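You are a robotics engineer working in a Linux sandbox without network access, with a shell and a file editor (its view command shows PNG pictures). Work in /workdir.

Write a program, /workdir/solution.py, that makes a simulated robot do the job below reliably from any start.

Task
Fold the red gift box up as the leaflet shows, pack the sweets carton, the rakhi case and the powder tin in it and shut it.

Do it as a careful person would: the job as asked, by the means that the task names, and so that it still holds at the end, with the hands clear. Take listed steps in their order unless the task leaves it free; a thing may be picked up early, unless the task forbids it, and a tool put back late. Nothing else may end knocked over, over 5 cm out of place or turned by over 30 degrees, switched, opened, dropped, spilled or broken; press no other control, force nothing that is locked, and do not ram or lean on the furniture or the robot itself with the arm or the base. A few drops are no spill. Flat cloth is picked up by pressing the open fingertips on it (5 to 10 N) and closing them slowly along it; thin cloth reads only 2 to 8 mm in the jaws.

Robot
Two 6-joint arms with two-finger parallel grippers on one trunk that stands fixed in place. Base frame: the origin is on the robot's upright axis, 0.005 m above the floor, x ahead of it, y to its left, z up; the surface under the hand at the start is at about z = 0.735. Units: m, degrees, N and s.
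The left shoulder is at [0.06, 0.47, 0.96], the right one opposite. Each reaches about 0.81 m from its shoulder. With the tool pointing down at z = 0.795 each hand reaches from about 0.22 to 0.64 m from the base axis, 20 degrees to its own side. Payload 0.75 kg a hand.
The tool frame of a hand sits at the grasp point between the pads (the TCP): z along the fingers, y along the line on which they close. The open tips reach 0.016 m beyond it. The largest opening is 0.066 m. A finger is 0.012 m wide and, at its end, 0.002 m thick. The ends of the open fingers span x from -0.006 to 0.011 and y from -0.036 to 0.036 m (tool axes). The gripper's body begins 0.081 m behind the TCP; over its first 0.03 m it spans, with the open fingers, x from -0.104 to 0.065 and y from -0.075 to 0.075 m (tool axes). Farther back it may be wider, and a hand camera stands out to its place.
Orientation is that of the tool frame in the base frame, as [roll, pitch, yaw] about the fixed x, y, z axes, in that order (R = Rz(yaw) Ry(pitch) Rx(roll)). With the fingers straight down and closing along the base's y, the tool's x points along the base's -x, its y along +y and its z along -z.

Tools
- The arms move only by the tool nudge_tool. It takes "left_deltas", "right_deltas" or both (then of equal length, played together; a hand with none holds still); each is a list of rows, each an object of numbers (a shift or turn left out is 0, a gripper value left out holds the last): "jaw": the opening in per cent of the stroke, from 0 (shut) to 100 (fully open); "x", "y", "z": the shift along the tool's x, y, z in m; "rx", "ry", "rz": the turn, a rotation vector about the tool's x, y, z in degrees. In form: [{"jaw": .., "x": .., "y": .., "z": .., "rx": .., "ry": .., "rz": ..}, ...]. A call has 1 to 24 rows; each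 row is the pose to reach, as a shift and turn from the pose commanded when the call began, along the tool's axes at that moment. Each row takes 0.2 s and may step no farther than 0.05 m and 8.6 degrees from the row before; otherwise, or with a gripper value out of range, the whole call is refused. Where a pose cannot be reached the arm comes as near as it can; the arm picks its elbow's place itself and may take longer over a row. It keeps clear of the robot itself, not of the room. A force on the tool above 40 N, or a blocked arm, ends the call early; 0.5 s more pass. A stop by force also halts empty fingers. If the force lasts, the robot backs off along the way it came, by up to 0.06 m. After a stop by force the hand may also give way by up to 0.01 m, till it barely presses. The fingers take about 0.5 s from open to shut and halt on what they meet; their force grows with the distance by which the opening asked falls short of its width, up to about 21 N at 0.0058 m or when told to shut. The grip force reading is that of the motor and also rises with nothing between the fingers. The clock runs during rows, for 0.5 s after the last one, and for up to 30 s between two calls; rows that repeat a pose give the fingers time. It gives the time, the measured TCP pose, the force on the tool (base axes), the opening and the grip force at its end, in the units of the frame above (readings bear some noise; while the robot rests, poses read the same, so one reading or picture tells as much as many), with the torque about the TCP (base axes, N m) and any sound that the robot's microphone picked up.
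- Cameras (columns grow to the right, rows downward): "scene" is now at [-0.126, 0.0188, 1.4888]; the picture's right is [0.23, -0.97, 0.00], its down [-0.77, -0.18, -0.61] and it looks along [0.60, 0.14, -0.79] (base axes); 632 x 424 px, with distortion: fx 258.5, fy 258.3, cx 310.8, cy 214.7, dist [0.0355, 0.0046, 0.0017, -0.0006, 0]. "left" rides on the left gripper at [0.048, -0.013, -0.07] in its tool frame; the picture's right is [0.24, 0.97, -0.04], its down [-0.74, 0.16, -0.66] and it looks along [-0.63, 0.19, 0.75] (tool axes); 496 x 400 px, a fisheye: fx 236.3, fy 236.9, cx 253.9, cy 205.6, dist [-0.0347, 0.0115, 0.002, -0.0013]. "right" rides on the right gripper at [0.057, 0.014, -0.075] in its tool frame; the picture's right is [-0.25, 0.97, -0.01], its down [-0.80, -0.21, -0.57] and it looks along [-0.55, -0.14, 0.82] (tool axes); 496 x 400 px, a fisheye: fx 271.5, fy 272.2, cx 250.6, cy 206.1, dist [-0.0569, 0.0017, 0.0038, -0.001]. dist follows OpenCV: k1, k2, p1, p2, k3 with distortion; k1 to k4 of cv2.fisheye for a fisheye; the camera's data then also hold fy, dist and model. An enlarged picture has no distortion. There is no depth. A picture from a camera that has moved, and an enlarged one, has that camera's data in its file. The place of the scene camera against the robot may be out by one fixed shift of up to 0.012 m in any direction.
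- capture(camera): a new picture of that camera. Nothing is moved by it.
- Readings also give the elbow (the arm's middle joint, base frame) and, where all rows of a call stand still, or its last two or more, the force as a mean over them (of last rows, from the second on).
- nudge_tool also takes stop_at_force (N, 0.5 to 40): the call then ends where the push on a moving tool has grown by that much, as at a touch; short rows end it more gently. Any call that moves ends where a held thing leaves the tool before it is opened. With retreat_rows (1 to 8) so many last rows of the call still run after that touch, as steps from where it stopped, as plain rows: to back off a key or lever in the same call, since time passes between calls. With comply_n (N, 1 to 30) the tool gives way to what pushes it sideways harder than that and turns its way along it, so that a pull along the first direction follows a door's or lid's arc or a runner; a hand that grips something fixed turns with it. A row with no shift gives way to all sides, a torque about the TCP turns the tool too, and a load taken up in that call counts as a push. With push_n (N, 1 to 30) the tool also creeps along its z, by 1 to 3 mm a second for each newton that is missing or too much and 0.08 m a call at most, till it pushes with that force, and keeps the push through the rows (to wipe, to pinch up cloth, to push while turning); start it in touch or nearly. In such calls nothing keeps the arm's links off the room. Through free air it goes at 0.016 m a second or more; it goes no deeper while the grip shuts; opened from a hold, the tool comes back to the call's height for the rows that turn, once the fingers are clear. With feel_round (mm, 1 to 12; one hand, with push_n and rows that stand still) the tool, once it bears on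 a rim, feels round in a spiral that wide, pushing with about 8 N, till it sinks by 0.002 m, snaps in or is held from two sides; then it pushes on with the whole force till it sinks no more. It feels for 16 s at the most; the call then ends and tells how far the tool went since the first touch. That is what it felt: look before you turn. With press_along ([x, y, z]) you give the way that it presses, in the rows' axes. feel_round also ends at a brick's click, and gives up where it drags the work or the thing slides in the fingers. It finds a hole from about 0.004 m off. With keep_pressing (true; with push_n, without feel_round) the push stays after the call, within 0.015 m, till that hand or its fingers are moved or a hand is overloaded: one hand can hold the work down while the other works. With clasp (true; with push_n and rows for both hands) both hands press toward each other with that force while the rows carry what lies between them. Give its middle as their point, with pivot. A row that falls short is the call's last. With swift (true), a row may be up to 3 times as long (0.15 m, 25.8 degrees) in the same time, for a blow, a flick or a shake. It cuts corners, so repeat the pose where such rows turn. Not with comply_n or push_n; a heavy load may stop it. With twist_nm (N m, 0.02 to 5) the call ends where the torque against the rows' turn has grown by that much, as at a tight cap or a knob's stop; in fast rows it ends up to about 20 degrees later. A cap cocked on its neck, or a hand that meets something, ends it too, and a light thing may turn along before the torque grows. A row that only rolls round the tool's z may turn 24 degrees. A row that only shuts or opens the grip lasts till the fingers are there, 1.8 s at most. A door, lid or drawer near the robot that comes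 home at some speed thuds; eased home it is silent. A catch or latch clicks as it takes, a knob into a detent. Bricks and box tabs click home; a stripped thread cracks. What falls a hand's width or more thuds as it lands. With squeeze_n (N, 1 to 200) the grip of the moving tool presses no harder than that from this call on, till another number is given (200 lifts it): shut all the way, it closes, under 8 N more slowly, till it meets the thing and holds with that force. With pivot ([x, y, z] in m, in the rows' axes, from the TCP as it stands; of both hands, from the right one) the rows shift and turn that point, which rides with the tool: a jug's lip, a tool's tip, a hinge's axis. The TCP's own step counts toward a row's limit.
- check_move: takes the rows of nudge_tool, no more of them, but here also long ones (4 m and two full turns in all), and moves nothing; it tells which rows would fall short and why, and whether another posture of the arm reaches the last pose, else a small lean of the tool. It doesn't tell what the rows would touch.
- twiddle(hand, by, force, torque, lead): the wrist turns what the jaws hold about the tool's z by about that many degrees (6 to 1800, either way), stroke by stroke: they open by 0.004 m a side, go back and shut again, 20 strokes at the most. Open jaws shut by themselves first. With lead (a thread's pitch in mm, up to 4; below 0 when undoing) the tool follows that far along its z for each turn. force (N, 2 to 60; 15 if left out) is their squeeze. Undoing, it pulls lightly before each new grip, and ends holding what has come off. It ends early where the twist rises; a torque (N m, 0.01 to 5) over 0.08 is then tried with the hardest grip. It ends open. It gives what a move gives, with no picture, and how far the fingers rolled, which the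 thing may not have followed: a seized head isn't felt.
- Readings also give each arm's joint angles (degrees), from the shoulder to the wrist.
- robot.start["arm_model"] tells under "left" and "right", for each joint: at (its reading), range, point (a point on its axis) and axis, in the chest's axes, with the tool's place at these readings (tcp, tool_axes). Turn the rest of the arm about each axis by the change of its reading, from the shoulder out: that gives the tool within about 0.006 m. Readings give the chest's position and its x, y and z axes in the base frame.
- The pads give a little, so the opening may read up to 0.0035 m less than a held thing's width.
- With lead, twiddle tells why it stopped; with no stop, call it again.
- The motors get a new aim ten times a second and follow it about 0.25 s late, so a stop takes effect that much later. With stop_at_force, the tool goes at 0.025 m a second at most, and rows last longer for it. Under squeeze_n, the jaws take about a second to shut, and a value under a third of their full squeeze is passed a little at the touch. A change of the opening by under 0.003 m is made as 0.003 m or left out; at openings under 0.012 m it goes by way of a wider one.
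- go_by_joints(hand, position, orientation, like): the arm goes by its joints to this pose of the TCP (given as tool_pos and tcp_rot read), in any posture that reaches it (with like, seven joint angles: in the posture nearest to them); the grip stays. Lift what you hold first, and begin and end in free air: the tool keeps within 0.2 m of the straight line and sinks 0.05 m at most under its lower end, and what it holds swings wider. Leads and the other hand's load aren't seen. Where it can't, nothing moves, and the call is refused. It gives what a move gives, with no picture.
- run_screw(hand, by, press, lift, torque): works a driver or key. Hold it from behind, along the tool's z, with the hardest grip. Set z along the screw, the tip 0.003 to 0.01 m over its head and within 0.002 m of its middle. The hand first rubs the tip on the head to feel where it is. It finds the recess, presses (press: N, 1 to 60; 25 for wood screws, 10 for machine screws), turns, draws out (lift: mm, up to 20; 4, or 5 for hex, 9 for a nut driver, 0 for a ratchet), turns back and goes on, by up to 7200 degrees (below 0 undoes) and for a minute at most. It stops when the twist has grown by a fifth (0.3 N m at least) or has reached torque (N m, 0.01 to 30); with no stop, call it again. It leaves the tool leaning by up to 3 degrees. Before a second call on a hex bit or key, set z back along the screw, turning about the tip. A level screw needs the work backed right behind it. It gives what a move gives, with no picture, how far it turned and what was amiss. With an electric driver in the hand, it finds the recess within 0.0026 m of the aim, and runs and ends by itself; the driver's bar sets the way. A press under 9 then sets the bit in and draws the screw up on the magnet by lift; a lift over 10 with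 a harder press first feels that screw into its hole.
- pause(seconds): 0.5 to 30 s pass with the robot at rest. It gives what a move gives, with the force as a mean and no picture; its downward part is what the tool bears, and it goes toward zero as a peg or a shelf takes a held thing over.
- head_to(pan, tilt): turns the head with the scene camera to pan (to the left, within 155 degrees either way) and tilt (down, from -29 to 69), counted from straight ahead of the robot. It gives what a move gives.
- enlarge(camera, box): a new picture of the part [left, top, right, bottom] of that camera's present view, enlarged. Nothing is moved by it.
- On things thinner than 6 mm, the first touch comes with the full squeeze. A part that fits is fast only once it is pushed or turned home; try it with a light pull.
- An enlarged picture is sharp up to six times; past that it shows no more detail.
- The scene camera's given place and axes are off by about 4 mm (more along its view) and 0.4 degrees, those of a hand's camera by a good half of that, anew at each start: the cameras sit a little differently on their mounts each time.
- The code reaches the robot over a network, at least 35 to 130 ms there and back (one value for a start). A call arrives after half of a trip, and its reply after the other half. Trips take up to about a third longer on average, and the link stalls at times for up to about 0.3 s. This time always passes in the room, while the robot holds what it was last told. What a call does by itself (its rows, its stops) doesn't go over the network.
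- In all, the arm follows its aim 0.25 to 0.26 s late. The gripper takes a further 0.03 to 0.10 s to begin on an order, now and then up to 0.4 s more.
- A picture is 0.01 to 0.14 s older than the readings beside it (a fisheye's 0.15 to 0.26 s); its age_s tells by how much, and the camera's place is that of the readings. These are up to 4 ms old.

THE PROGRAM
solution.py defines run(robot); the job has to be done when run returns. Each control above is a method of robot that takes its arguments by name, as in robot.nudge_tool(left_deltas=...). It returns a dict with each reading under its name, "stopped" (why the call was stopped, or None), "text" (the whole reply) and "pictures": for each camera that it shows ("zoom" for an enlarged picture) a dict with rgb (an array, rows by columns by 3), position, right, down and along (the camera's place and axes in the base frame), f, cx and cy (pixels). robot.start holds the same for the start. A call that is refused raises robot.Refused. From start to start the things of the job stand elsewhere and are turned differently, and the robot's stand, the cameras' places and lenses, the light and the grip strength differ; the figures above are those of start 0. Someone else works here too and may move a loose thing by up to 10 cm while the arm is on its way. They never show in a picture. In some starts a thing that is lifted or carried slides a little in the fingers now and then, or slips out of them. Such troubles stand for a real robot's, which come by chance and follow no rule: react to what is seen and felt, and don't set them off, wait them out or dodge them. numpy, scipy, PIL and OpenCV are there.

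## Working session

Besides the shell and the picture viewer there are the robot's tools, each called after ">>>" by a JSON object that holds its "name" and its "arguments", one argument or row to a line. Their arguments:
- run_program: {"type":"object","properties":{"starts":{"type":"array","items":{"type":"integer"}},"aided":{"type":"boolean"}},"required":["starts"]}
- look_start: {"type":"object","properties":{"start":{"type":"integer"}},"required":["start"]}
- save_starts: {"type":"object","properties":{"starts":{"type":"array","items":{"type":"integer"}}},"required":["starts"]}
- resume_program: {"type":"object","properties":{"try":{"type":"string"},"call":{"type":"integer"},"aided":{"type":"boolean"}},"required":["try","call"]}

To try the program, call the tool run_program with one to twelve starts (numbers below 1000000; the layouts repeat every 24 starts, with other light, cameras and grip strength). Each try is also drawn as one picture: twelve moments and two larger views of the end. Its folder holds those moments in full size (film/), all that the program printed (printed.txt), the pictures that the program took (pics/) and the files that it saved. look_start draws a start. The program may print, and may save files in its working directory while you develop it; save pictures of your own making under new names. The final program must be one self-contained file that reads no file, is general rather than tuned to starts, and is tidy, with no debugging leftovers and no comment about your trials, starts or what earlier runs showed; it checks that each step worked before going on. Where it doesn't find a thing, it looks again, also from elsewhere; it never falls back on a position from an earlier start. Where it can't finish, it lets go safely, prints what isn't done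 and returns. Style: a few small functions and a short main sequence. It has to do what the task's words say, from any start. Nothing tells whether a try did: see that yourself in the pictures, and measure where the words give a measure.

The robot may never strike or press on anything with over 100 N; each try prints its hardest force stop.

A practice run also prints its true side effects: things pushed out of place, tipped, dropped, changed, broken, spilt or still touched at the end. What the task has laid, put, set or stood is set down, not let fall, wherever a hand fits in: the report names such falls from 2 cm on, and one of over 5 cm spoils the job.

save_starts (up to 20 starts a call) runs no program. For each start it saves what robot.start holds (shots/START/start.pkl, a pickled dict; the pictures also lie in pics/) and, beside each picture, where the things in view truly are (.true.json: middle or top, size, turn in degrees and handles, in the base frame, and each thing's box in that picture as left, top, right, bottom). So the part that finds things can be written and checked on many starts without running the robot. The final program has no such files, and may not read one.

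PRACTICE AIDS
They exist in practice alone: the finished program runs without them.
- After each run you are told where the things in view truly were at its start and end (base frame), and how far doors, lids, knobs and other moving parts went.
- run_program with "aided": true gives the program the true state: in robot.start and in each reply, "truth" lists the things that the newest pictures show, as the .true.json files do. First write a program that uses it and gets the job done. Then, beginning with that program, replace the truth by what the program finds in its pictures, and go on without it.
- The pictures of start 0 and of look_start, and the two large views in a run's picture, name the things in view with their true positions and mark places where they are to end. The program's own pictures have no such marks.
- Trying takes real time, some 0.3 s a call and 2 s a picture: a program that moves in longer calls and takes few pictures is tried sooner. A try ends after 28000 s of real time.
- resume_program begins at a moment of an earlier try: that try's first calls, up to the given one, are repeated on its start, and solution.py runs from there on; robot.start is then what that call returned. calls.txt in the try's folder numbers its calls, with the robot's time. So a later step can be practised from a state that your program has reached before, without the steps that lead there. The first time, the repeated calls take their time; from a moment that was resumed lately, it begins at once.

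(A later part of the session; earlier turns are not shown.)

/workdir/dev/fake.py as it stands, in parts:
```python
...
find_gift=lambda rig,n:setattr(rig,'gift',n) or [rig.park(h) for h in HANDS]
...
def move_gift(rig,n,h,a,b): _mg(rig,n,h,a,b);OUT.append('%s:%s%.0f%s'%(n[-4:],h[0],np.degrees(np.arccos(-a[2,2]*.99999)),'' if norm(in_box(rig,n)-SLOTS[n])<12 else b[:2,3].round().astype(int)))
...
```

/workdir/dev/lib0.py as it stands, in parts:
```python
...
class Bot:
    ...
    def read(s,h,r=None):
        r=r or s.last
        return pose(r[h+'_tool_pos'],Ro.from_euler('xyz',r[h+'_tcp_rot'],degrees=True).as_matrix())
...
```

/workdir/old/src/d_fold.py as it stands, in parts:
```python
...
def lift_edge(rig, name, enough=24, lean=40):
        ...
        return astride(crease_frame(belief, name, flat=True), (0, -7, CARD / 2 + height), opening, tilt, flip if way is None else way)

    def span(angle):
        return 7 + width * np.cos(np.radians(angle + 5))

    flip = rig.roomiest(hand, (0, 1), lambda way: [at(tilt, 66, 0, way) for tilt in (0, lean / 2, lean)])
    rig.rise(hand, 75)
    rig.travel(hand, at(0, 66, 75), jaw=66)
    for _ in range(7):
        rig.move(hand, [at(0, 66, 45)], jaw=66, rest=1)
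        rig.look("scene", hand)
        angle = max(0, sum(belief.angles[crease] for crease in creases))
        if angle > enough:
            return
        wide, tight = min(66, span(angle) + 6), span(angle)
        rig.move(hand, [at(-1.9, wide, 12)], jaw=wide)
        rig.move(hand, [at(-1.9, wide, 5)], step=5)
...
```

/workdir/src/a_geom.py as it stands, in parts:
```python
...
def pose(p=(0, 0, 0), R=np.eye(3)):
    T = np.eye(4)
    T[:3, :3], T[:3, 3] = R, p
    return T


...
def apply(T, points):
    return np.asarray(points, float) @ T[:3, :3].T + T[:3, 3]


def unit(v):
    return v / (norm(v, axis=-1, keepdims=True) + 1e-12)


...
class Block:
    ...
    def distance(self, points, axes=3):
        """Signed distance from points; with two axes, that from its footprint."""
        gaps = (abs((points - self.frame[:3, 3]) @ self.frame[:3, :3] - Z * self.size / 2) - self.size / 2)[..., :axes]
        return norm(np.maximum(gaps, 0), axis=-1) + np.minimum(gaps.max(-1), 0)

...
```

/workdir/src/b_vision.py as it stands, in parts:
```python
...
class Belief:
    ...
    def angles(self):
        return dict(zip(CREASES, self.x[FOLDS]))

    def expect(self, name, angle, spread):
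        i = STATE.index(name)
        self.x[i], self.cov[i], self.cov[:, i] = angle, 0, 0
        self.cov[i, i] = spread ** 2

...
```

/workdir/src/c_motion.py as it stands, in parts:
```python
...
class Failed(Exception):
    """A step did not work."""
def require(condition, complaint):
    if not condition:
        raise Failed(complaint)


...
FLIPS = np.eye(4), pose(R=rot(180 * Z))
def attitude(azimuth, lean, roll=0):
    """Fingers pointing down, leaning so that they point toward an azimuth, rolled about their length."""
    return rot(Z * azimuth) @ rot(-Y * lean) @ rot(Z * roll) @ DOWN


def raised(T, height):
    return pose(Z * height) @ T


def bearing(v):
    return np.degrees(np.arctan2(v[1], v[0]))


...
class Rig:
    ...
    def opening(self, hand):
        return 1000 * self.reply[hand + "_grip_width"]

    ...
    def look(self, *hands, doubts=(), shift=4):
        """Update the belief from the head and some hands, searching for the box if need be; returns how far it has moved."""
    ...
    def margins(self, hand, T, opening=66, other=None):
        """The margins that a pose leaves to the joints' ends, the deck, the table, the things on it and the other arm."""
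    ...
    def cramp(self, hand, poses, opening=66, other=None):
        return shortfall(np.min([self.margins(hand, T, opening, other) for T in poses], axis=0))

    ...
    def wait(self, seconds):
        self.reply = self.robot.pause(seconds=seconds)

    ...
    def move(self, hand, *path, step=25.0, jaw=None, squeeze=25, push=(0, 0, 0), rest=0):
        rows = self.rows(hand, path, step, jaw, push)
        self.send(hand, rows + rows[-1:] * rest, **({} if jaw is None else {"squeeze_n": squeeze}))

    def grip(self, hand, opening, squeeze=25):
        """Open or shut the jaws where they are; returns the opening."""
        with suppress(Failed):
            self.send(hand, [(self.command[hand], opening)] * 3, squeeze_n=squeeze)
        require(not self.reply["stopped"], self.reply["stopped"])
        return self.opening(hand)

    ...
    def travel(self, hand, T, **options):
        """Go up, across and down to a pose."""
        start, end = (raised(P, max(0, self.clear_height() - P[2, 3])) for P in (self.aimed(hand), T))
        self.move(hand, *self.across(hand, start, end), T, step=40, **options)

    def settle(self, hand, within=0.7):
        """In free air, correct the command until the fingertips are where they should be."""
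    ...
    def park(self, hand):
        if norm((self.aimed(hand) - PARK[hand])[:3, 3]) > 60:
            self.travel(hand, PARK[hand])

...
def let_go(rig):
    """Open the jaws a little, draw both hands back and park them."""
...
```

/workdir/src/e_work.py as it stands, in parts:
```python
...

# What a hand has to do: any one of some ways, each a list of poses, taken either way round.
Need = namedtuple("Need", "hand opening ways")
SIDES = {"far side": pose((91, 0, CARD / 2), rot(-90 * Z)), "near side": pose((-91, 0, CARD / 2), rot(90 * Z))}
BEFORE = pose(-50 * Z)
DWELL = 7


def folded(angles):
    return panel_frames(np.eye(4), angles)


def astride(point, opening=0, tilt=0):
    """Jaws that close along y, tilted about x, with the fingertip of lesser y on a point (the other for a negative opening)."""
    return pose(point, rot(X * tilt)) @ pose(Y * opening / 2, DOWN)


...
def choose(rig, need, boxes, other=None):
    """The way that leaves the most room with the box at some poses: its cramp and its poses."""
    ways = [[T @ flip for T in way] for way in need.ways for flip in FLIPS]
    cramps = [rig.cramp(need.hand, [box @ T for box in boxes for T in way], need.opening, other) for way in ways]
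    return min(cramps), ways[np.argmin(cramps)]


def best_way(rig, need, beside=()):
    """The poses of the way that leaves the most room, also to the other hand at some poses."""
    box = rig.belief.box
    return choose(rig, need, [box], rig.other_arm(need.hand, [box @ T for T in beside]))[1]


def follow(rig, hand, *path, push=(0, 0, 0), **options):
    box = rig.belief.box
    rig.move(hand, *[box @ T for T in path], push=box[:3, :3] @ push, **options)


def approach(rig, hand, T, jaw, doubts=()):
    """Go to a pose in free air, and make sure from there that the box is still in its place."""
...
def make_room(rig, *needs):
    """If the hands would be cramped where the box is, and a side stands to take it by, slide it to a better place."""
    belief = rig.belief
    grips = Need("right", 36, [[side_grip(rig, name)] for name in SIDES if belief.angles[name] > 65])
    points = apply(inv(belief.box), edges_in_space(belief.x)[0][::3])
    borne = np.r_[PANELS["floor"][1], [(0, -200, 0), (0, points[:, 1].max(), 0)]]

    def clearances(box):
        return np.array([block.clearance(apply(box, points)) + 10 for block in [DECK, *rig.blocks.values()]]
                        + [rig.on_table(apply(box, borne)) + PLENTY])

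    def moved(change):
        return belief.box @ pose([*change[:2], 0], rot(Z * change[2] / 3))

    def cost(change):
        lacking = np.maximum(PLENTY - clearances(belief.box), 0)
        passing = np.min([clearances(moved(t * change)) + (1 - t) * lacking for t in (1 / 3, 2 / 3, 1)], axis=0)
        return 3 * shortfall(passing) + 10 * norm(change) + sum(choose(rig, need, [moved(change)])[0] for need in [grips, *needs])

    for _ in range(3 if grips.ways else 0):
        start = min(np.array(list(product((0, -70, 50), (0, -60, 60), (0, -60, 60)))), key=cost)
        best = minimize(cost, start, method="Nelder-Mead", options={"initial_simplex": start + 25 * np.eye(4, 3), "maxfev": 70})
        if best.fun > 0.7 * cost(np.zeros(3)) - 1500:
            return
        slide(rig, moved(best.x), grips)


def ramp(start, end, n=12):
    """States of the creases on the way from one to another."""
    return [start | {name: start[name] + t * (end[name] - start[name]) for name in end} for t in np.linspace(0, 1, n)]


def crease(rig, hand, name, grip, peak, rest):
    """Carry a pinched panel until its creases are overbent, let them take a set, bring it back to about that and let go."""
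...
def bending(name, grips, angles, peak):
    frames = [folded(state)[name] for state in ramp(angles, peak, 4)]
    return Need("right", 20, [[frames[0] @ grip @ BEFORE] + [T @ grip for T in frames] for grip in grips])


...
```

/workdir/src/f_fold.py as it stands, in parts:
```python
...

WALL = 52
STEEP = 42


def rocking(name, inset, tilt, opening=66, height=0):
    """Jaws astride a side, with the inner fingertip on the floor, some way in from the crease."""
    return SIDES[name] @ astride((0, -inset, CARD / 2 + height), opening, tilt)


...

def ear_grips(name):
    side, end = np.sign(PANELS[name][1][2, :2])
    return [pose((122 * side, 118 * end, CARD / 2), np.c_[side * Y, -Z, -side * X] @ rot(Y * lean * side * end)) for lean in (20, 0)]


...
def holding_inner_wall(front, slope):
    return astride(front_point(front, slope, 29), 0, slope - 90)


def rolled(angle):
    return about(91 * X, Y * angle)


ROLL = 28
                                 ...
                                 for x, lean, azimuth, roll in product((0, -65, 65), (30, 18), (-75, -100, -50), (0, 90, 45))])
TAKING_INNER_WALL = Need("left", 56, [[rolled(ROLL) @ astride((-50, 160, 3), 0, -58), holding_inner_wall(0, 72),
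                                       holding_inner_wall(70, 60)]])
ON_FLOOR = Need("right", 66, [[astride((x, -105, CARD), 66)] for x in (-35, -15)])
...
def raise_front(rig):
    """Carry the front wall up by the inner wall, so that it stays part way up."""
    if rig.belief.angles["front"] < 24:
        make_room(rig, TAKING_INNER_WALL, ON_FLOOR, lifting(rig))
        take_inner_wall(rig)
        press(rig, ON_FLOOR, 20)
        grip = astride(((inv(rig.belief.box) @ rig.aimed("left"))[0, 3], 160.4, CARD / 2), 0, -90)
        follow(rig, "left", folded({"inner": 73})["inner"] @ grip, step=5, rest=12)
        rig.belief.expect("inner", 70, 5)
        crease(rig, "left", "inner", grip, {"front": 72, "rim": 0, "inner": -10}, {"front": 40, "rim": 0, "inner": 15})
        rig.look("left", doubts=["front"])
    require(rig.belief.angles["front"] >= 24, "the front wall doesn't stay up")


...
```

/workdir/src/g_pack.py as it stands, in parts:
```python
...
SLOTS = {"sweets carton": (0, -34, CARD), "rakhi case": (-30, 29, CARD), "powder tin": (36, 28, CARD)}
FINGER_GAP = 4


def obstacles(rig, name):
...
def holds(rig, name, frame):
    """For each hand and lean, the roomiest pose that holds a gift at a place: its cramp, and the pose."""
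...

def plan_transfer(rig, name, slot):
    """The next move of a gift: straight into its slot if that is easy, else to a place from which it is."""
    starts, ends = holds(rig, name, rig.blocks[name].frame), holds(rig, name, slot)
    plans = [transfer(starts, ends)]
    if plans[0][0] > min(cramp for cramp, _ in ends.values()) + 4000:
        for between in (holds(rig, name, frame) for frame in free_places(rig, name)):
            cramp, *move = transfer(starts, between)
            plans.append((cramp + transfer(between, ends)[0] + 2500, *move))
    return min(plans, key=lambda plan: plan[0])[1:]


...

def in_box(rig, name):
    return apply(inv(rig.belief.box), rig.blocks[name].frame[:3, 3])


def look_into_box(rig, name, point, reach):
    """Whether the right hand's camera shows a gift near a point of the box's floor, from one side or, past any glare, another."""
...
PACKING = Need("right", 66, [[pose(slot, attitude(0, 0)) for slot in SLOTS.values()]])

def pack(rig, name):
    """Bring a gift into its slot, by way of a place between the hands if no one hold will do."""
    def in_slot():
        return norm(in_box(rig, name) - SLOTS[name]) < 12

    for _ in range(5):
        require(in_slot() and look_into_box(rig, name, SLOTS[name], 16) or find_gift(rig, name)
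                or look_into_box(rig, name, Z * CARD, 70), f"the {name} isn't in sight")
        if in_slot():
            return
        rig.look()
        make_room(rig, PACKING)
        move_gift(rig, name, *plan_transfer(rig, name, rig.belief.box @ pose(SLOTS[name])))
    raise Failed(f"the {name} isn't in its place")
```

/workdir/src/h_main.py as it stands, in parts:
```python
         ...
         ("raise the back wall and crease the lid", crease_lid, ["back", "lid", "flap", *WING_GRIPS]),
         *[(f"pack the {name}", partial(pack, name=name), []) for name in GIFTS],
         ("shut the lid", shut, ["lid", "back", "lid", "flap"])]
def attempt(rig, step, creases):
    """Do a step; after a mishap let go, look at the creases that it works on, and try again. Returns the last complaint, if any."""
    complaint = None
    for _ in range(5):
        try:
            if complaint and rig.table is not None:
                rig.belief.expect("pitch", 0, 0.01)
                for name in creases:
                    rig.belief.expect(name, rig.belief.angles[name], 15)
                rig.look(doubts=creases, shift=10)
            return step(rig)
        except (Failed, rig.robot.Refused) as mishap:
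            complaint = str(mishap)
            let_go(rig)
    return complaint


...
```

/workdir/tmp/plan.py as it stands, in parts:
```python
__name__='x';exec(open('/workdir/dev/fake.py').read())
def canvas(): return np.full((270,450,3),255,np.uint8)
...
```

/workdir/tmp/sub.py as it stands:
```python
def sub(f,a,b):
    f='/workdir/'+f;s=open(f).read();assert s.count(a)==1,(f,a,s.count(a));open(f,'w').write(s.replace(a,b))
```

```bash
cd /workdir && python3 - <<'E'
exec(open('/workdir/tmp/sub.py').read())
# needs with a toll
sub('src/e_work.py','''# What a hand has to do: any one of some ways, each a list of poses, taken either way round.
Need = namedtuple("Need", "hand opening ways")''','''# What a hand has to do: any one of some ways, each a list of poses, taken either way round; each later way costs a toll more.
Need = namedtuple("Need", "hand opening ways toll", defaults=[0])''')
sub('src/e_work.py','''    cramps = [rig.cramp(need.hand, [box @ T for box in boxes for T in way], need.opening, other) for way in ways]
''','''    cramps = [rig.cramp(need.hand, [box @ T for box in boxes for T in way], need.opening, other) + k // 2 * need.toll
              for k, way in enumerate(ways)]
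''')
sub('src/e_work.py','if belief.angles[name] > 65])','if belief.angles[name] > STEEP])')
sub('src/e_work.py','DWELL = 7\n','DWELL = 7\nSTEEP = 43\n')
sub('src/e_work.py','ramp(angles, peak, 4)]','ramp(angles, peak, 6)]')
sub('src/f_fold.py','WALL = 52\nSTEEP = 42\n','WALL = 52\n')
sub('src/c_motion.py','''def raised(T, height):''','''def lean_of(T):
    return np.degrees(np.arccos(np.clip(-T[2, 2], -1, 1)))


def raised(T, height):''')
s=open('src/f_fold.py').read()
a,b=s.index('def rocking('),s.index('def ear_grips(')
s=s[:a]+'''def rocking(name, y, inset, tilt, opening=66, height=0):
    """Jaws astride a side, with the inner fingertip on the floor, some way in from the crease."""
    return pose(Y * y) @ SIDES[name] @ astride((0, -inset, CARD / 2 + height), opening, tilt)


def stroking(name, angle):
    if angle > STEEP:
        return Need("right", 50, [[rocking(name, y, 26, 40 * t, 66 - 50 * t) for t in np.linspace(0, 1, 5)] for y in (0, -40, 40)], 600)
    return Need("right", 50, [[rocking(name, y, 3, tilt, 50) for tilt in np.linspace(0, most, 5)]
                              for most, y in product((43, 36, 29), (0, -48, 48))], 1200)


def rock_side(rig, name, angle, way):
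    """Pin the floor with one fingertip and rock the hand about it, so that the other finger takes a side up by its edge.

    A low side is squeezed so that its edge doesn't slip; a steep one is pushed on past upright."""
    extent, most, steep = WALL * np.cos(np.radians(angle)), min(lean_of(way[-1]), 36 + angle), angle > STEEP
    inset = min(35, 59 - extent) if steep else max(3, 7 - angle / 4)
    at, wide, down = partial(rocking, name, way[0][1, 3], inset), inset + extent + 7, -22 * Z
    rig.belief.expect(name, 86 if steep else 0.85 * angle + most / 2, 10)
    follow(rig, "right", at(-1.9, wide, 45 + angle / 2), at(-1.9, wide, 12), jaw=wide)
    follow(rig, "right", at(-1.9, wide, 5), step=5)
    rig.settle("right")
    follow(rig, "right", at(-1.9, wide), step=3, push=down)
    if steep:
        follow(rig, "right", at(24, inset + 19), at(most, 0.55 * inset), step=3, push=down, jaw=[inset + 19, 0.55 * inset], squeeze=9)
    else:
        path = [at(tilt, wide - 7 - tilt / 8) for tilt in np.r_[-1.9, -1.9:-0.1:10j, 2:14:5j, 17:most:7j]]
        follow(rig, "right", *path, step=4, push=down, jaw=wide - 18, squeeze=7)
    rig.wait(DWELL if steep else 4)
    rig.grip("right", rig.opening("right") + 4, 9)
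    follow(rig, "right", at(min(most, 35), wide), step=4, push=down, jaw=[wide], squeeze=9)
    follow(rig, "right", at(min(most, 35), wide, 25))


def raise_sides(rig):
    def angle():
        return max(0, rig.belief.angles[name])

    for name in sorted(SIDES, key=lambda side: choose(rig, stroking(side, 0), [rig.belief.box])[0]):
        for _ in range(14):
            make_room(rig, stroking(name, angle()))
            approach(rig, "right", raised(best_way(rig, stroking(name, angle()))[0], 45 + angle() / 2), 66, [name])
            if angle() > 82:
                break
            try:
                rock_side(rig, name, angle(), best_way(rig, stroking(name, angle())))
            except Failed:
                let_go(rig)
        require(angle() > 76, f"the {name} doesn't stay up")


'''+s[b:]
open('src/f_fold.py','w').write(s)
sub('src/f_fold.py','''TAKING_INNER_WALL = Need("left", 56, [[rolled(ROLL) @ astride((-50, 160, 3), 0, -58), holding_inner_wall(0, 72),
                                       holding_inner_wall(70, 60)]])''','''TAKING_INNER_WALL = Need("left", 56, [[rolled(ROLL) @ astride((-50, 160, 3), 0, -58), holding_inner_wall(0, slope),
                                       holding_inner_wall(72, slope - 11)] for slope in (73, 65, 57)], 6000)''')
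sub('src/f_fold.py','''        follow(rig, "left", folded({"inner": 73})["inner"] @ grip, step=5, rest=12)
        rig.belief.expect("inner", 70, 5)
        crease(rig, "left", "inner", grip, {"front": 72, "rim": 0, "inner": -10}, {"front": 40, "rim": 0, "inner": 15})''','''        slope = 90 - lean_of(choose(rig, TAKING_INNER_WALL, [rig.belief.box])[1][1])
        follow(rig, "left", folded({"inner": slope})["inner"] @ grip, step=5, rest=12)
        rig.belief.expect("inner", slope - 3, 5)
        crease(rig, "left", "inner", grip, {"front": 72, "rim": 0, "inner": slope - 83}, {"front": 40, "rim": 0, "inner": slope - 58})''')
s=open('src/g_pack.py').read()
a=s.index('def pack(rig, name):')
s=s[:a]+'''def in_slot(rig, name):
    return norm(apply(inv(rig.belief.box), rig.blocks[name].frame[:3, 3]) - SLOTS[name]) < 12


def find_again(rig, name):
    require(in_slot(rig, name) and look_into_box(rig, name, SLOTS[name], 16) or find_gift(rig, name)
            or look_into_box(rig, name, Z * CARD, 70), f"the {name} isn't in sight")


def draw_nearer(rig, name):
    """Reach over a gift with slanting fingers and draw it toward the nearer shoulder."""
    block = rig.blocks[name]
    middle = apply(block.frame, Z * (block.size[2] - 10))
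    hand = min(HANDS, key=lambda side: norm(middle - SHOULDER[side]))
    out = unit((middle - SHOULDER[hand]) * [1, 1, 0])
    ahead = middle + np.outer(range(100), out)
    poses = [pose(ahead[block.distance(ahead) < 22][-1], attitude(bearing(out), 48)) @ flip for flip in FLIPS]
    behind = min(poses, key=lambda T: rig.cramp(hand, [T]))
    rig.park(HANDS[hand == "left"])
    rig.travel(hand, raised(behind, 30), jaw=28)
    rig.settle(hand, 1.2)
    rig.move(hand, behind, pose(-90 * out) @ behind, step=6)
    rig.move(hand, pose(-80 * out + 40 * Z) @ behind)


def pack(rig):
    """Bring the gifts into their slots, by way of a place between the hands if need be; one that is hard to get at goes last."""
    for _ in range(12):
        waiting, plans = [name for name in GIFTS if not in_slot(rig, name)], []
        if not waiting:
            return
        rig.look()
        make_room(rig, PACKING)
        for name in waiting:
            if all(cramp > EASY for cramp, *_ in plans):
                find_again(rig, name)
                plans.append(plan_transfer(rig, name))
        _, name, hand, start, end = min(plans, key=lambda plan: plan[0])
        if min(rig.margins(hand, start)) < 0:
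            draw_nearer(rig, name)
        else:
            move_gift(rig, name, hand, start, end)
        find_again(rig, name)
    raise Failed("the gifts aren't all in their places")

'''
s=s.replace('''def in_box(rig, name):
    return apply(inv(rig.belief.box), rig.blocks[name].frame[:3, 3])


''','')
s=s.replace('''def plan_transfer(rig, name, slot):
    """The next move of a gift: straight into its slot if that is easy, else to a place from which it is."""
    starts, ends = holds(rig, name, rig.blocks[name].frame), holds(rig, name, slot)''','''def plan_transfer(rig, name):
    """The next move of a gift, straight into its slot if that is easy, else to a place from which it is, and its cramp."""
    starts, ends = holds(rig, name, rig.blocks[name].frame), holds(rig, name, rig.belief.box @ pose(SLOTS[name]))''')
s=s.replace('''    return min(plans, key=lambda plan: plan[0])[1:]
''','''    cramp, *move = min(plans, key=lambda plan: plan[0])
    return cramp, name, *move
''')
s=s.replace('FINGER_GAP = 4\n','FINGER_GAP = 4\nEASY = 10000\n')
open('src/g_pack.py','w').write(s)
sub('src/h_main.py','''         *[(f"pack the {name}", partial(pack, name=name), []) for name in GIFTS],''','''         ("pack the gifts", pack, []),''')
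sub('src/h_main.py','for _ in range(5):','for _ in range(7):')
s=open('dev/fake.py').read()
s=s.replace("LIM=4","""LIM=0
_pt,_dn=plan_transfer,draw_nearer
def plan_transfer(rig,n):
    p=_pt(rig,n);OUT.append('(%s%.0f)'%(n[0],p[0]/1000));return p
def draw_nearer(rig,n):
    _dn(rig,n);b=rig.blocks[n];p=b.frame[:3,3];h=min(HANDS,key=lambda h:norm(p-SHOULDER[h]));p-=70*unit((p-SHOULDER[h])*[1,1,0]);OUT.append('DRAW')""")
open('dev/fake.py','w').write(s)
E
cat > dry <<'E'
#!/bin/bash
cd /workdir; (OMP_NUM_THREADS=1 python3 dev/fake.py $1 > tmp/f1.txt 2>&1 &  OMP_NUM_THREADS=1 python3 dev/fake.py $2 > tmp/f2.txt 2>&1; wait); cat tmp/f1.txt tmp/f2.txt | sed 's/  */ /g;s/\[ /[/g'
E
chmod +x dry; ./dry "0 3 5 6" "7 8 9 11"
```

```text
Traceback (most recent call last):
 File "/workdir/dev/fake.py", line 60, in <module>
 for s in sys.argv[1:]: dry(s,*layout(int(s)))
 ~~~^^^^^^^^^^^^^^^^^^^
 File "/workdir/dev/fake.py", line 56, in dry
 for w,step,_ in STEPS[1:]: step(rig)
 ~~~~^^^^^
 File "<string>", line 1548, in pack
 File "/workdir/dev/fake.py", line 41, in move_gift
 def move_gift(rig,n,h,a,b): _mg(rig,n,h,a,b);OUT.append('%s:%s%.0f%s'%(n[-4:],h[0],np.degrees(np.arccos(-a[2,2]*.99999)),'' if norm(in_box(rig,n)-SLOTS[n])<12 else b[:2,3].round().astype(int)))
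 ^^^^^^
NameError: name 'in_box' is not defined
Traceback (most recent call last):
 File "/workdir/dev/fake.py", line 60, in <module>
 for s in sys.argv[1:]: dry(s,*layout(int(s)))
 ~~~^^^^^^^^^^^^^^^^^^^
 File "/workdir/dev/fake.py", line 56, in dry
 for w,step,_ in STEPS[1:]: step(rig)
 ~~~~^^^^^
 File "<string>", line 1548, in pack
 File "/workdir/dev/fake.py", line 41, in move_gift
 def move_gift(rig,n,h,a,b): _mg(rig,n,h,a,b);OUT.append('%s:%s%.0f%s'%(n[-4:],h[0],np.degrees(np.arccos(-a[2,2]*.99999)),'' if norm(in_box(rig,n)-SLOTS[n])<12 else b[:2,3].round().astype(int)))
 ^^^^^^
NameError: name 'in_box' is not defined
```

```bash
cd /workdir && ls && wc -l src/*.py dev/*.py
```

```text
dev
dry
lg
mk
old
pics
rs
runs
shots
solution.py
src
start0
tmp
  221 src/a_geom.py
  250 src/b_vision.py
   83 src/b_wares.py
  260 src/c_motion.py
   96 src/d_survey.py
  144 src/e_work.py
  329 src/f_fold.py
  168 src/g_pack.py
   39 src/h_main.py
   62 dev/devtools.py
   31 dev/e1.py
   20 dev/e2.py
   23 dev/e3.py
   16 dev/e4.py
   60 dev/fake.py
   25 dev/kin0.py
   50 dev/lib0.py
   23 dev/shut049.py
   47 dev/vis0.py
 1947 total
```

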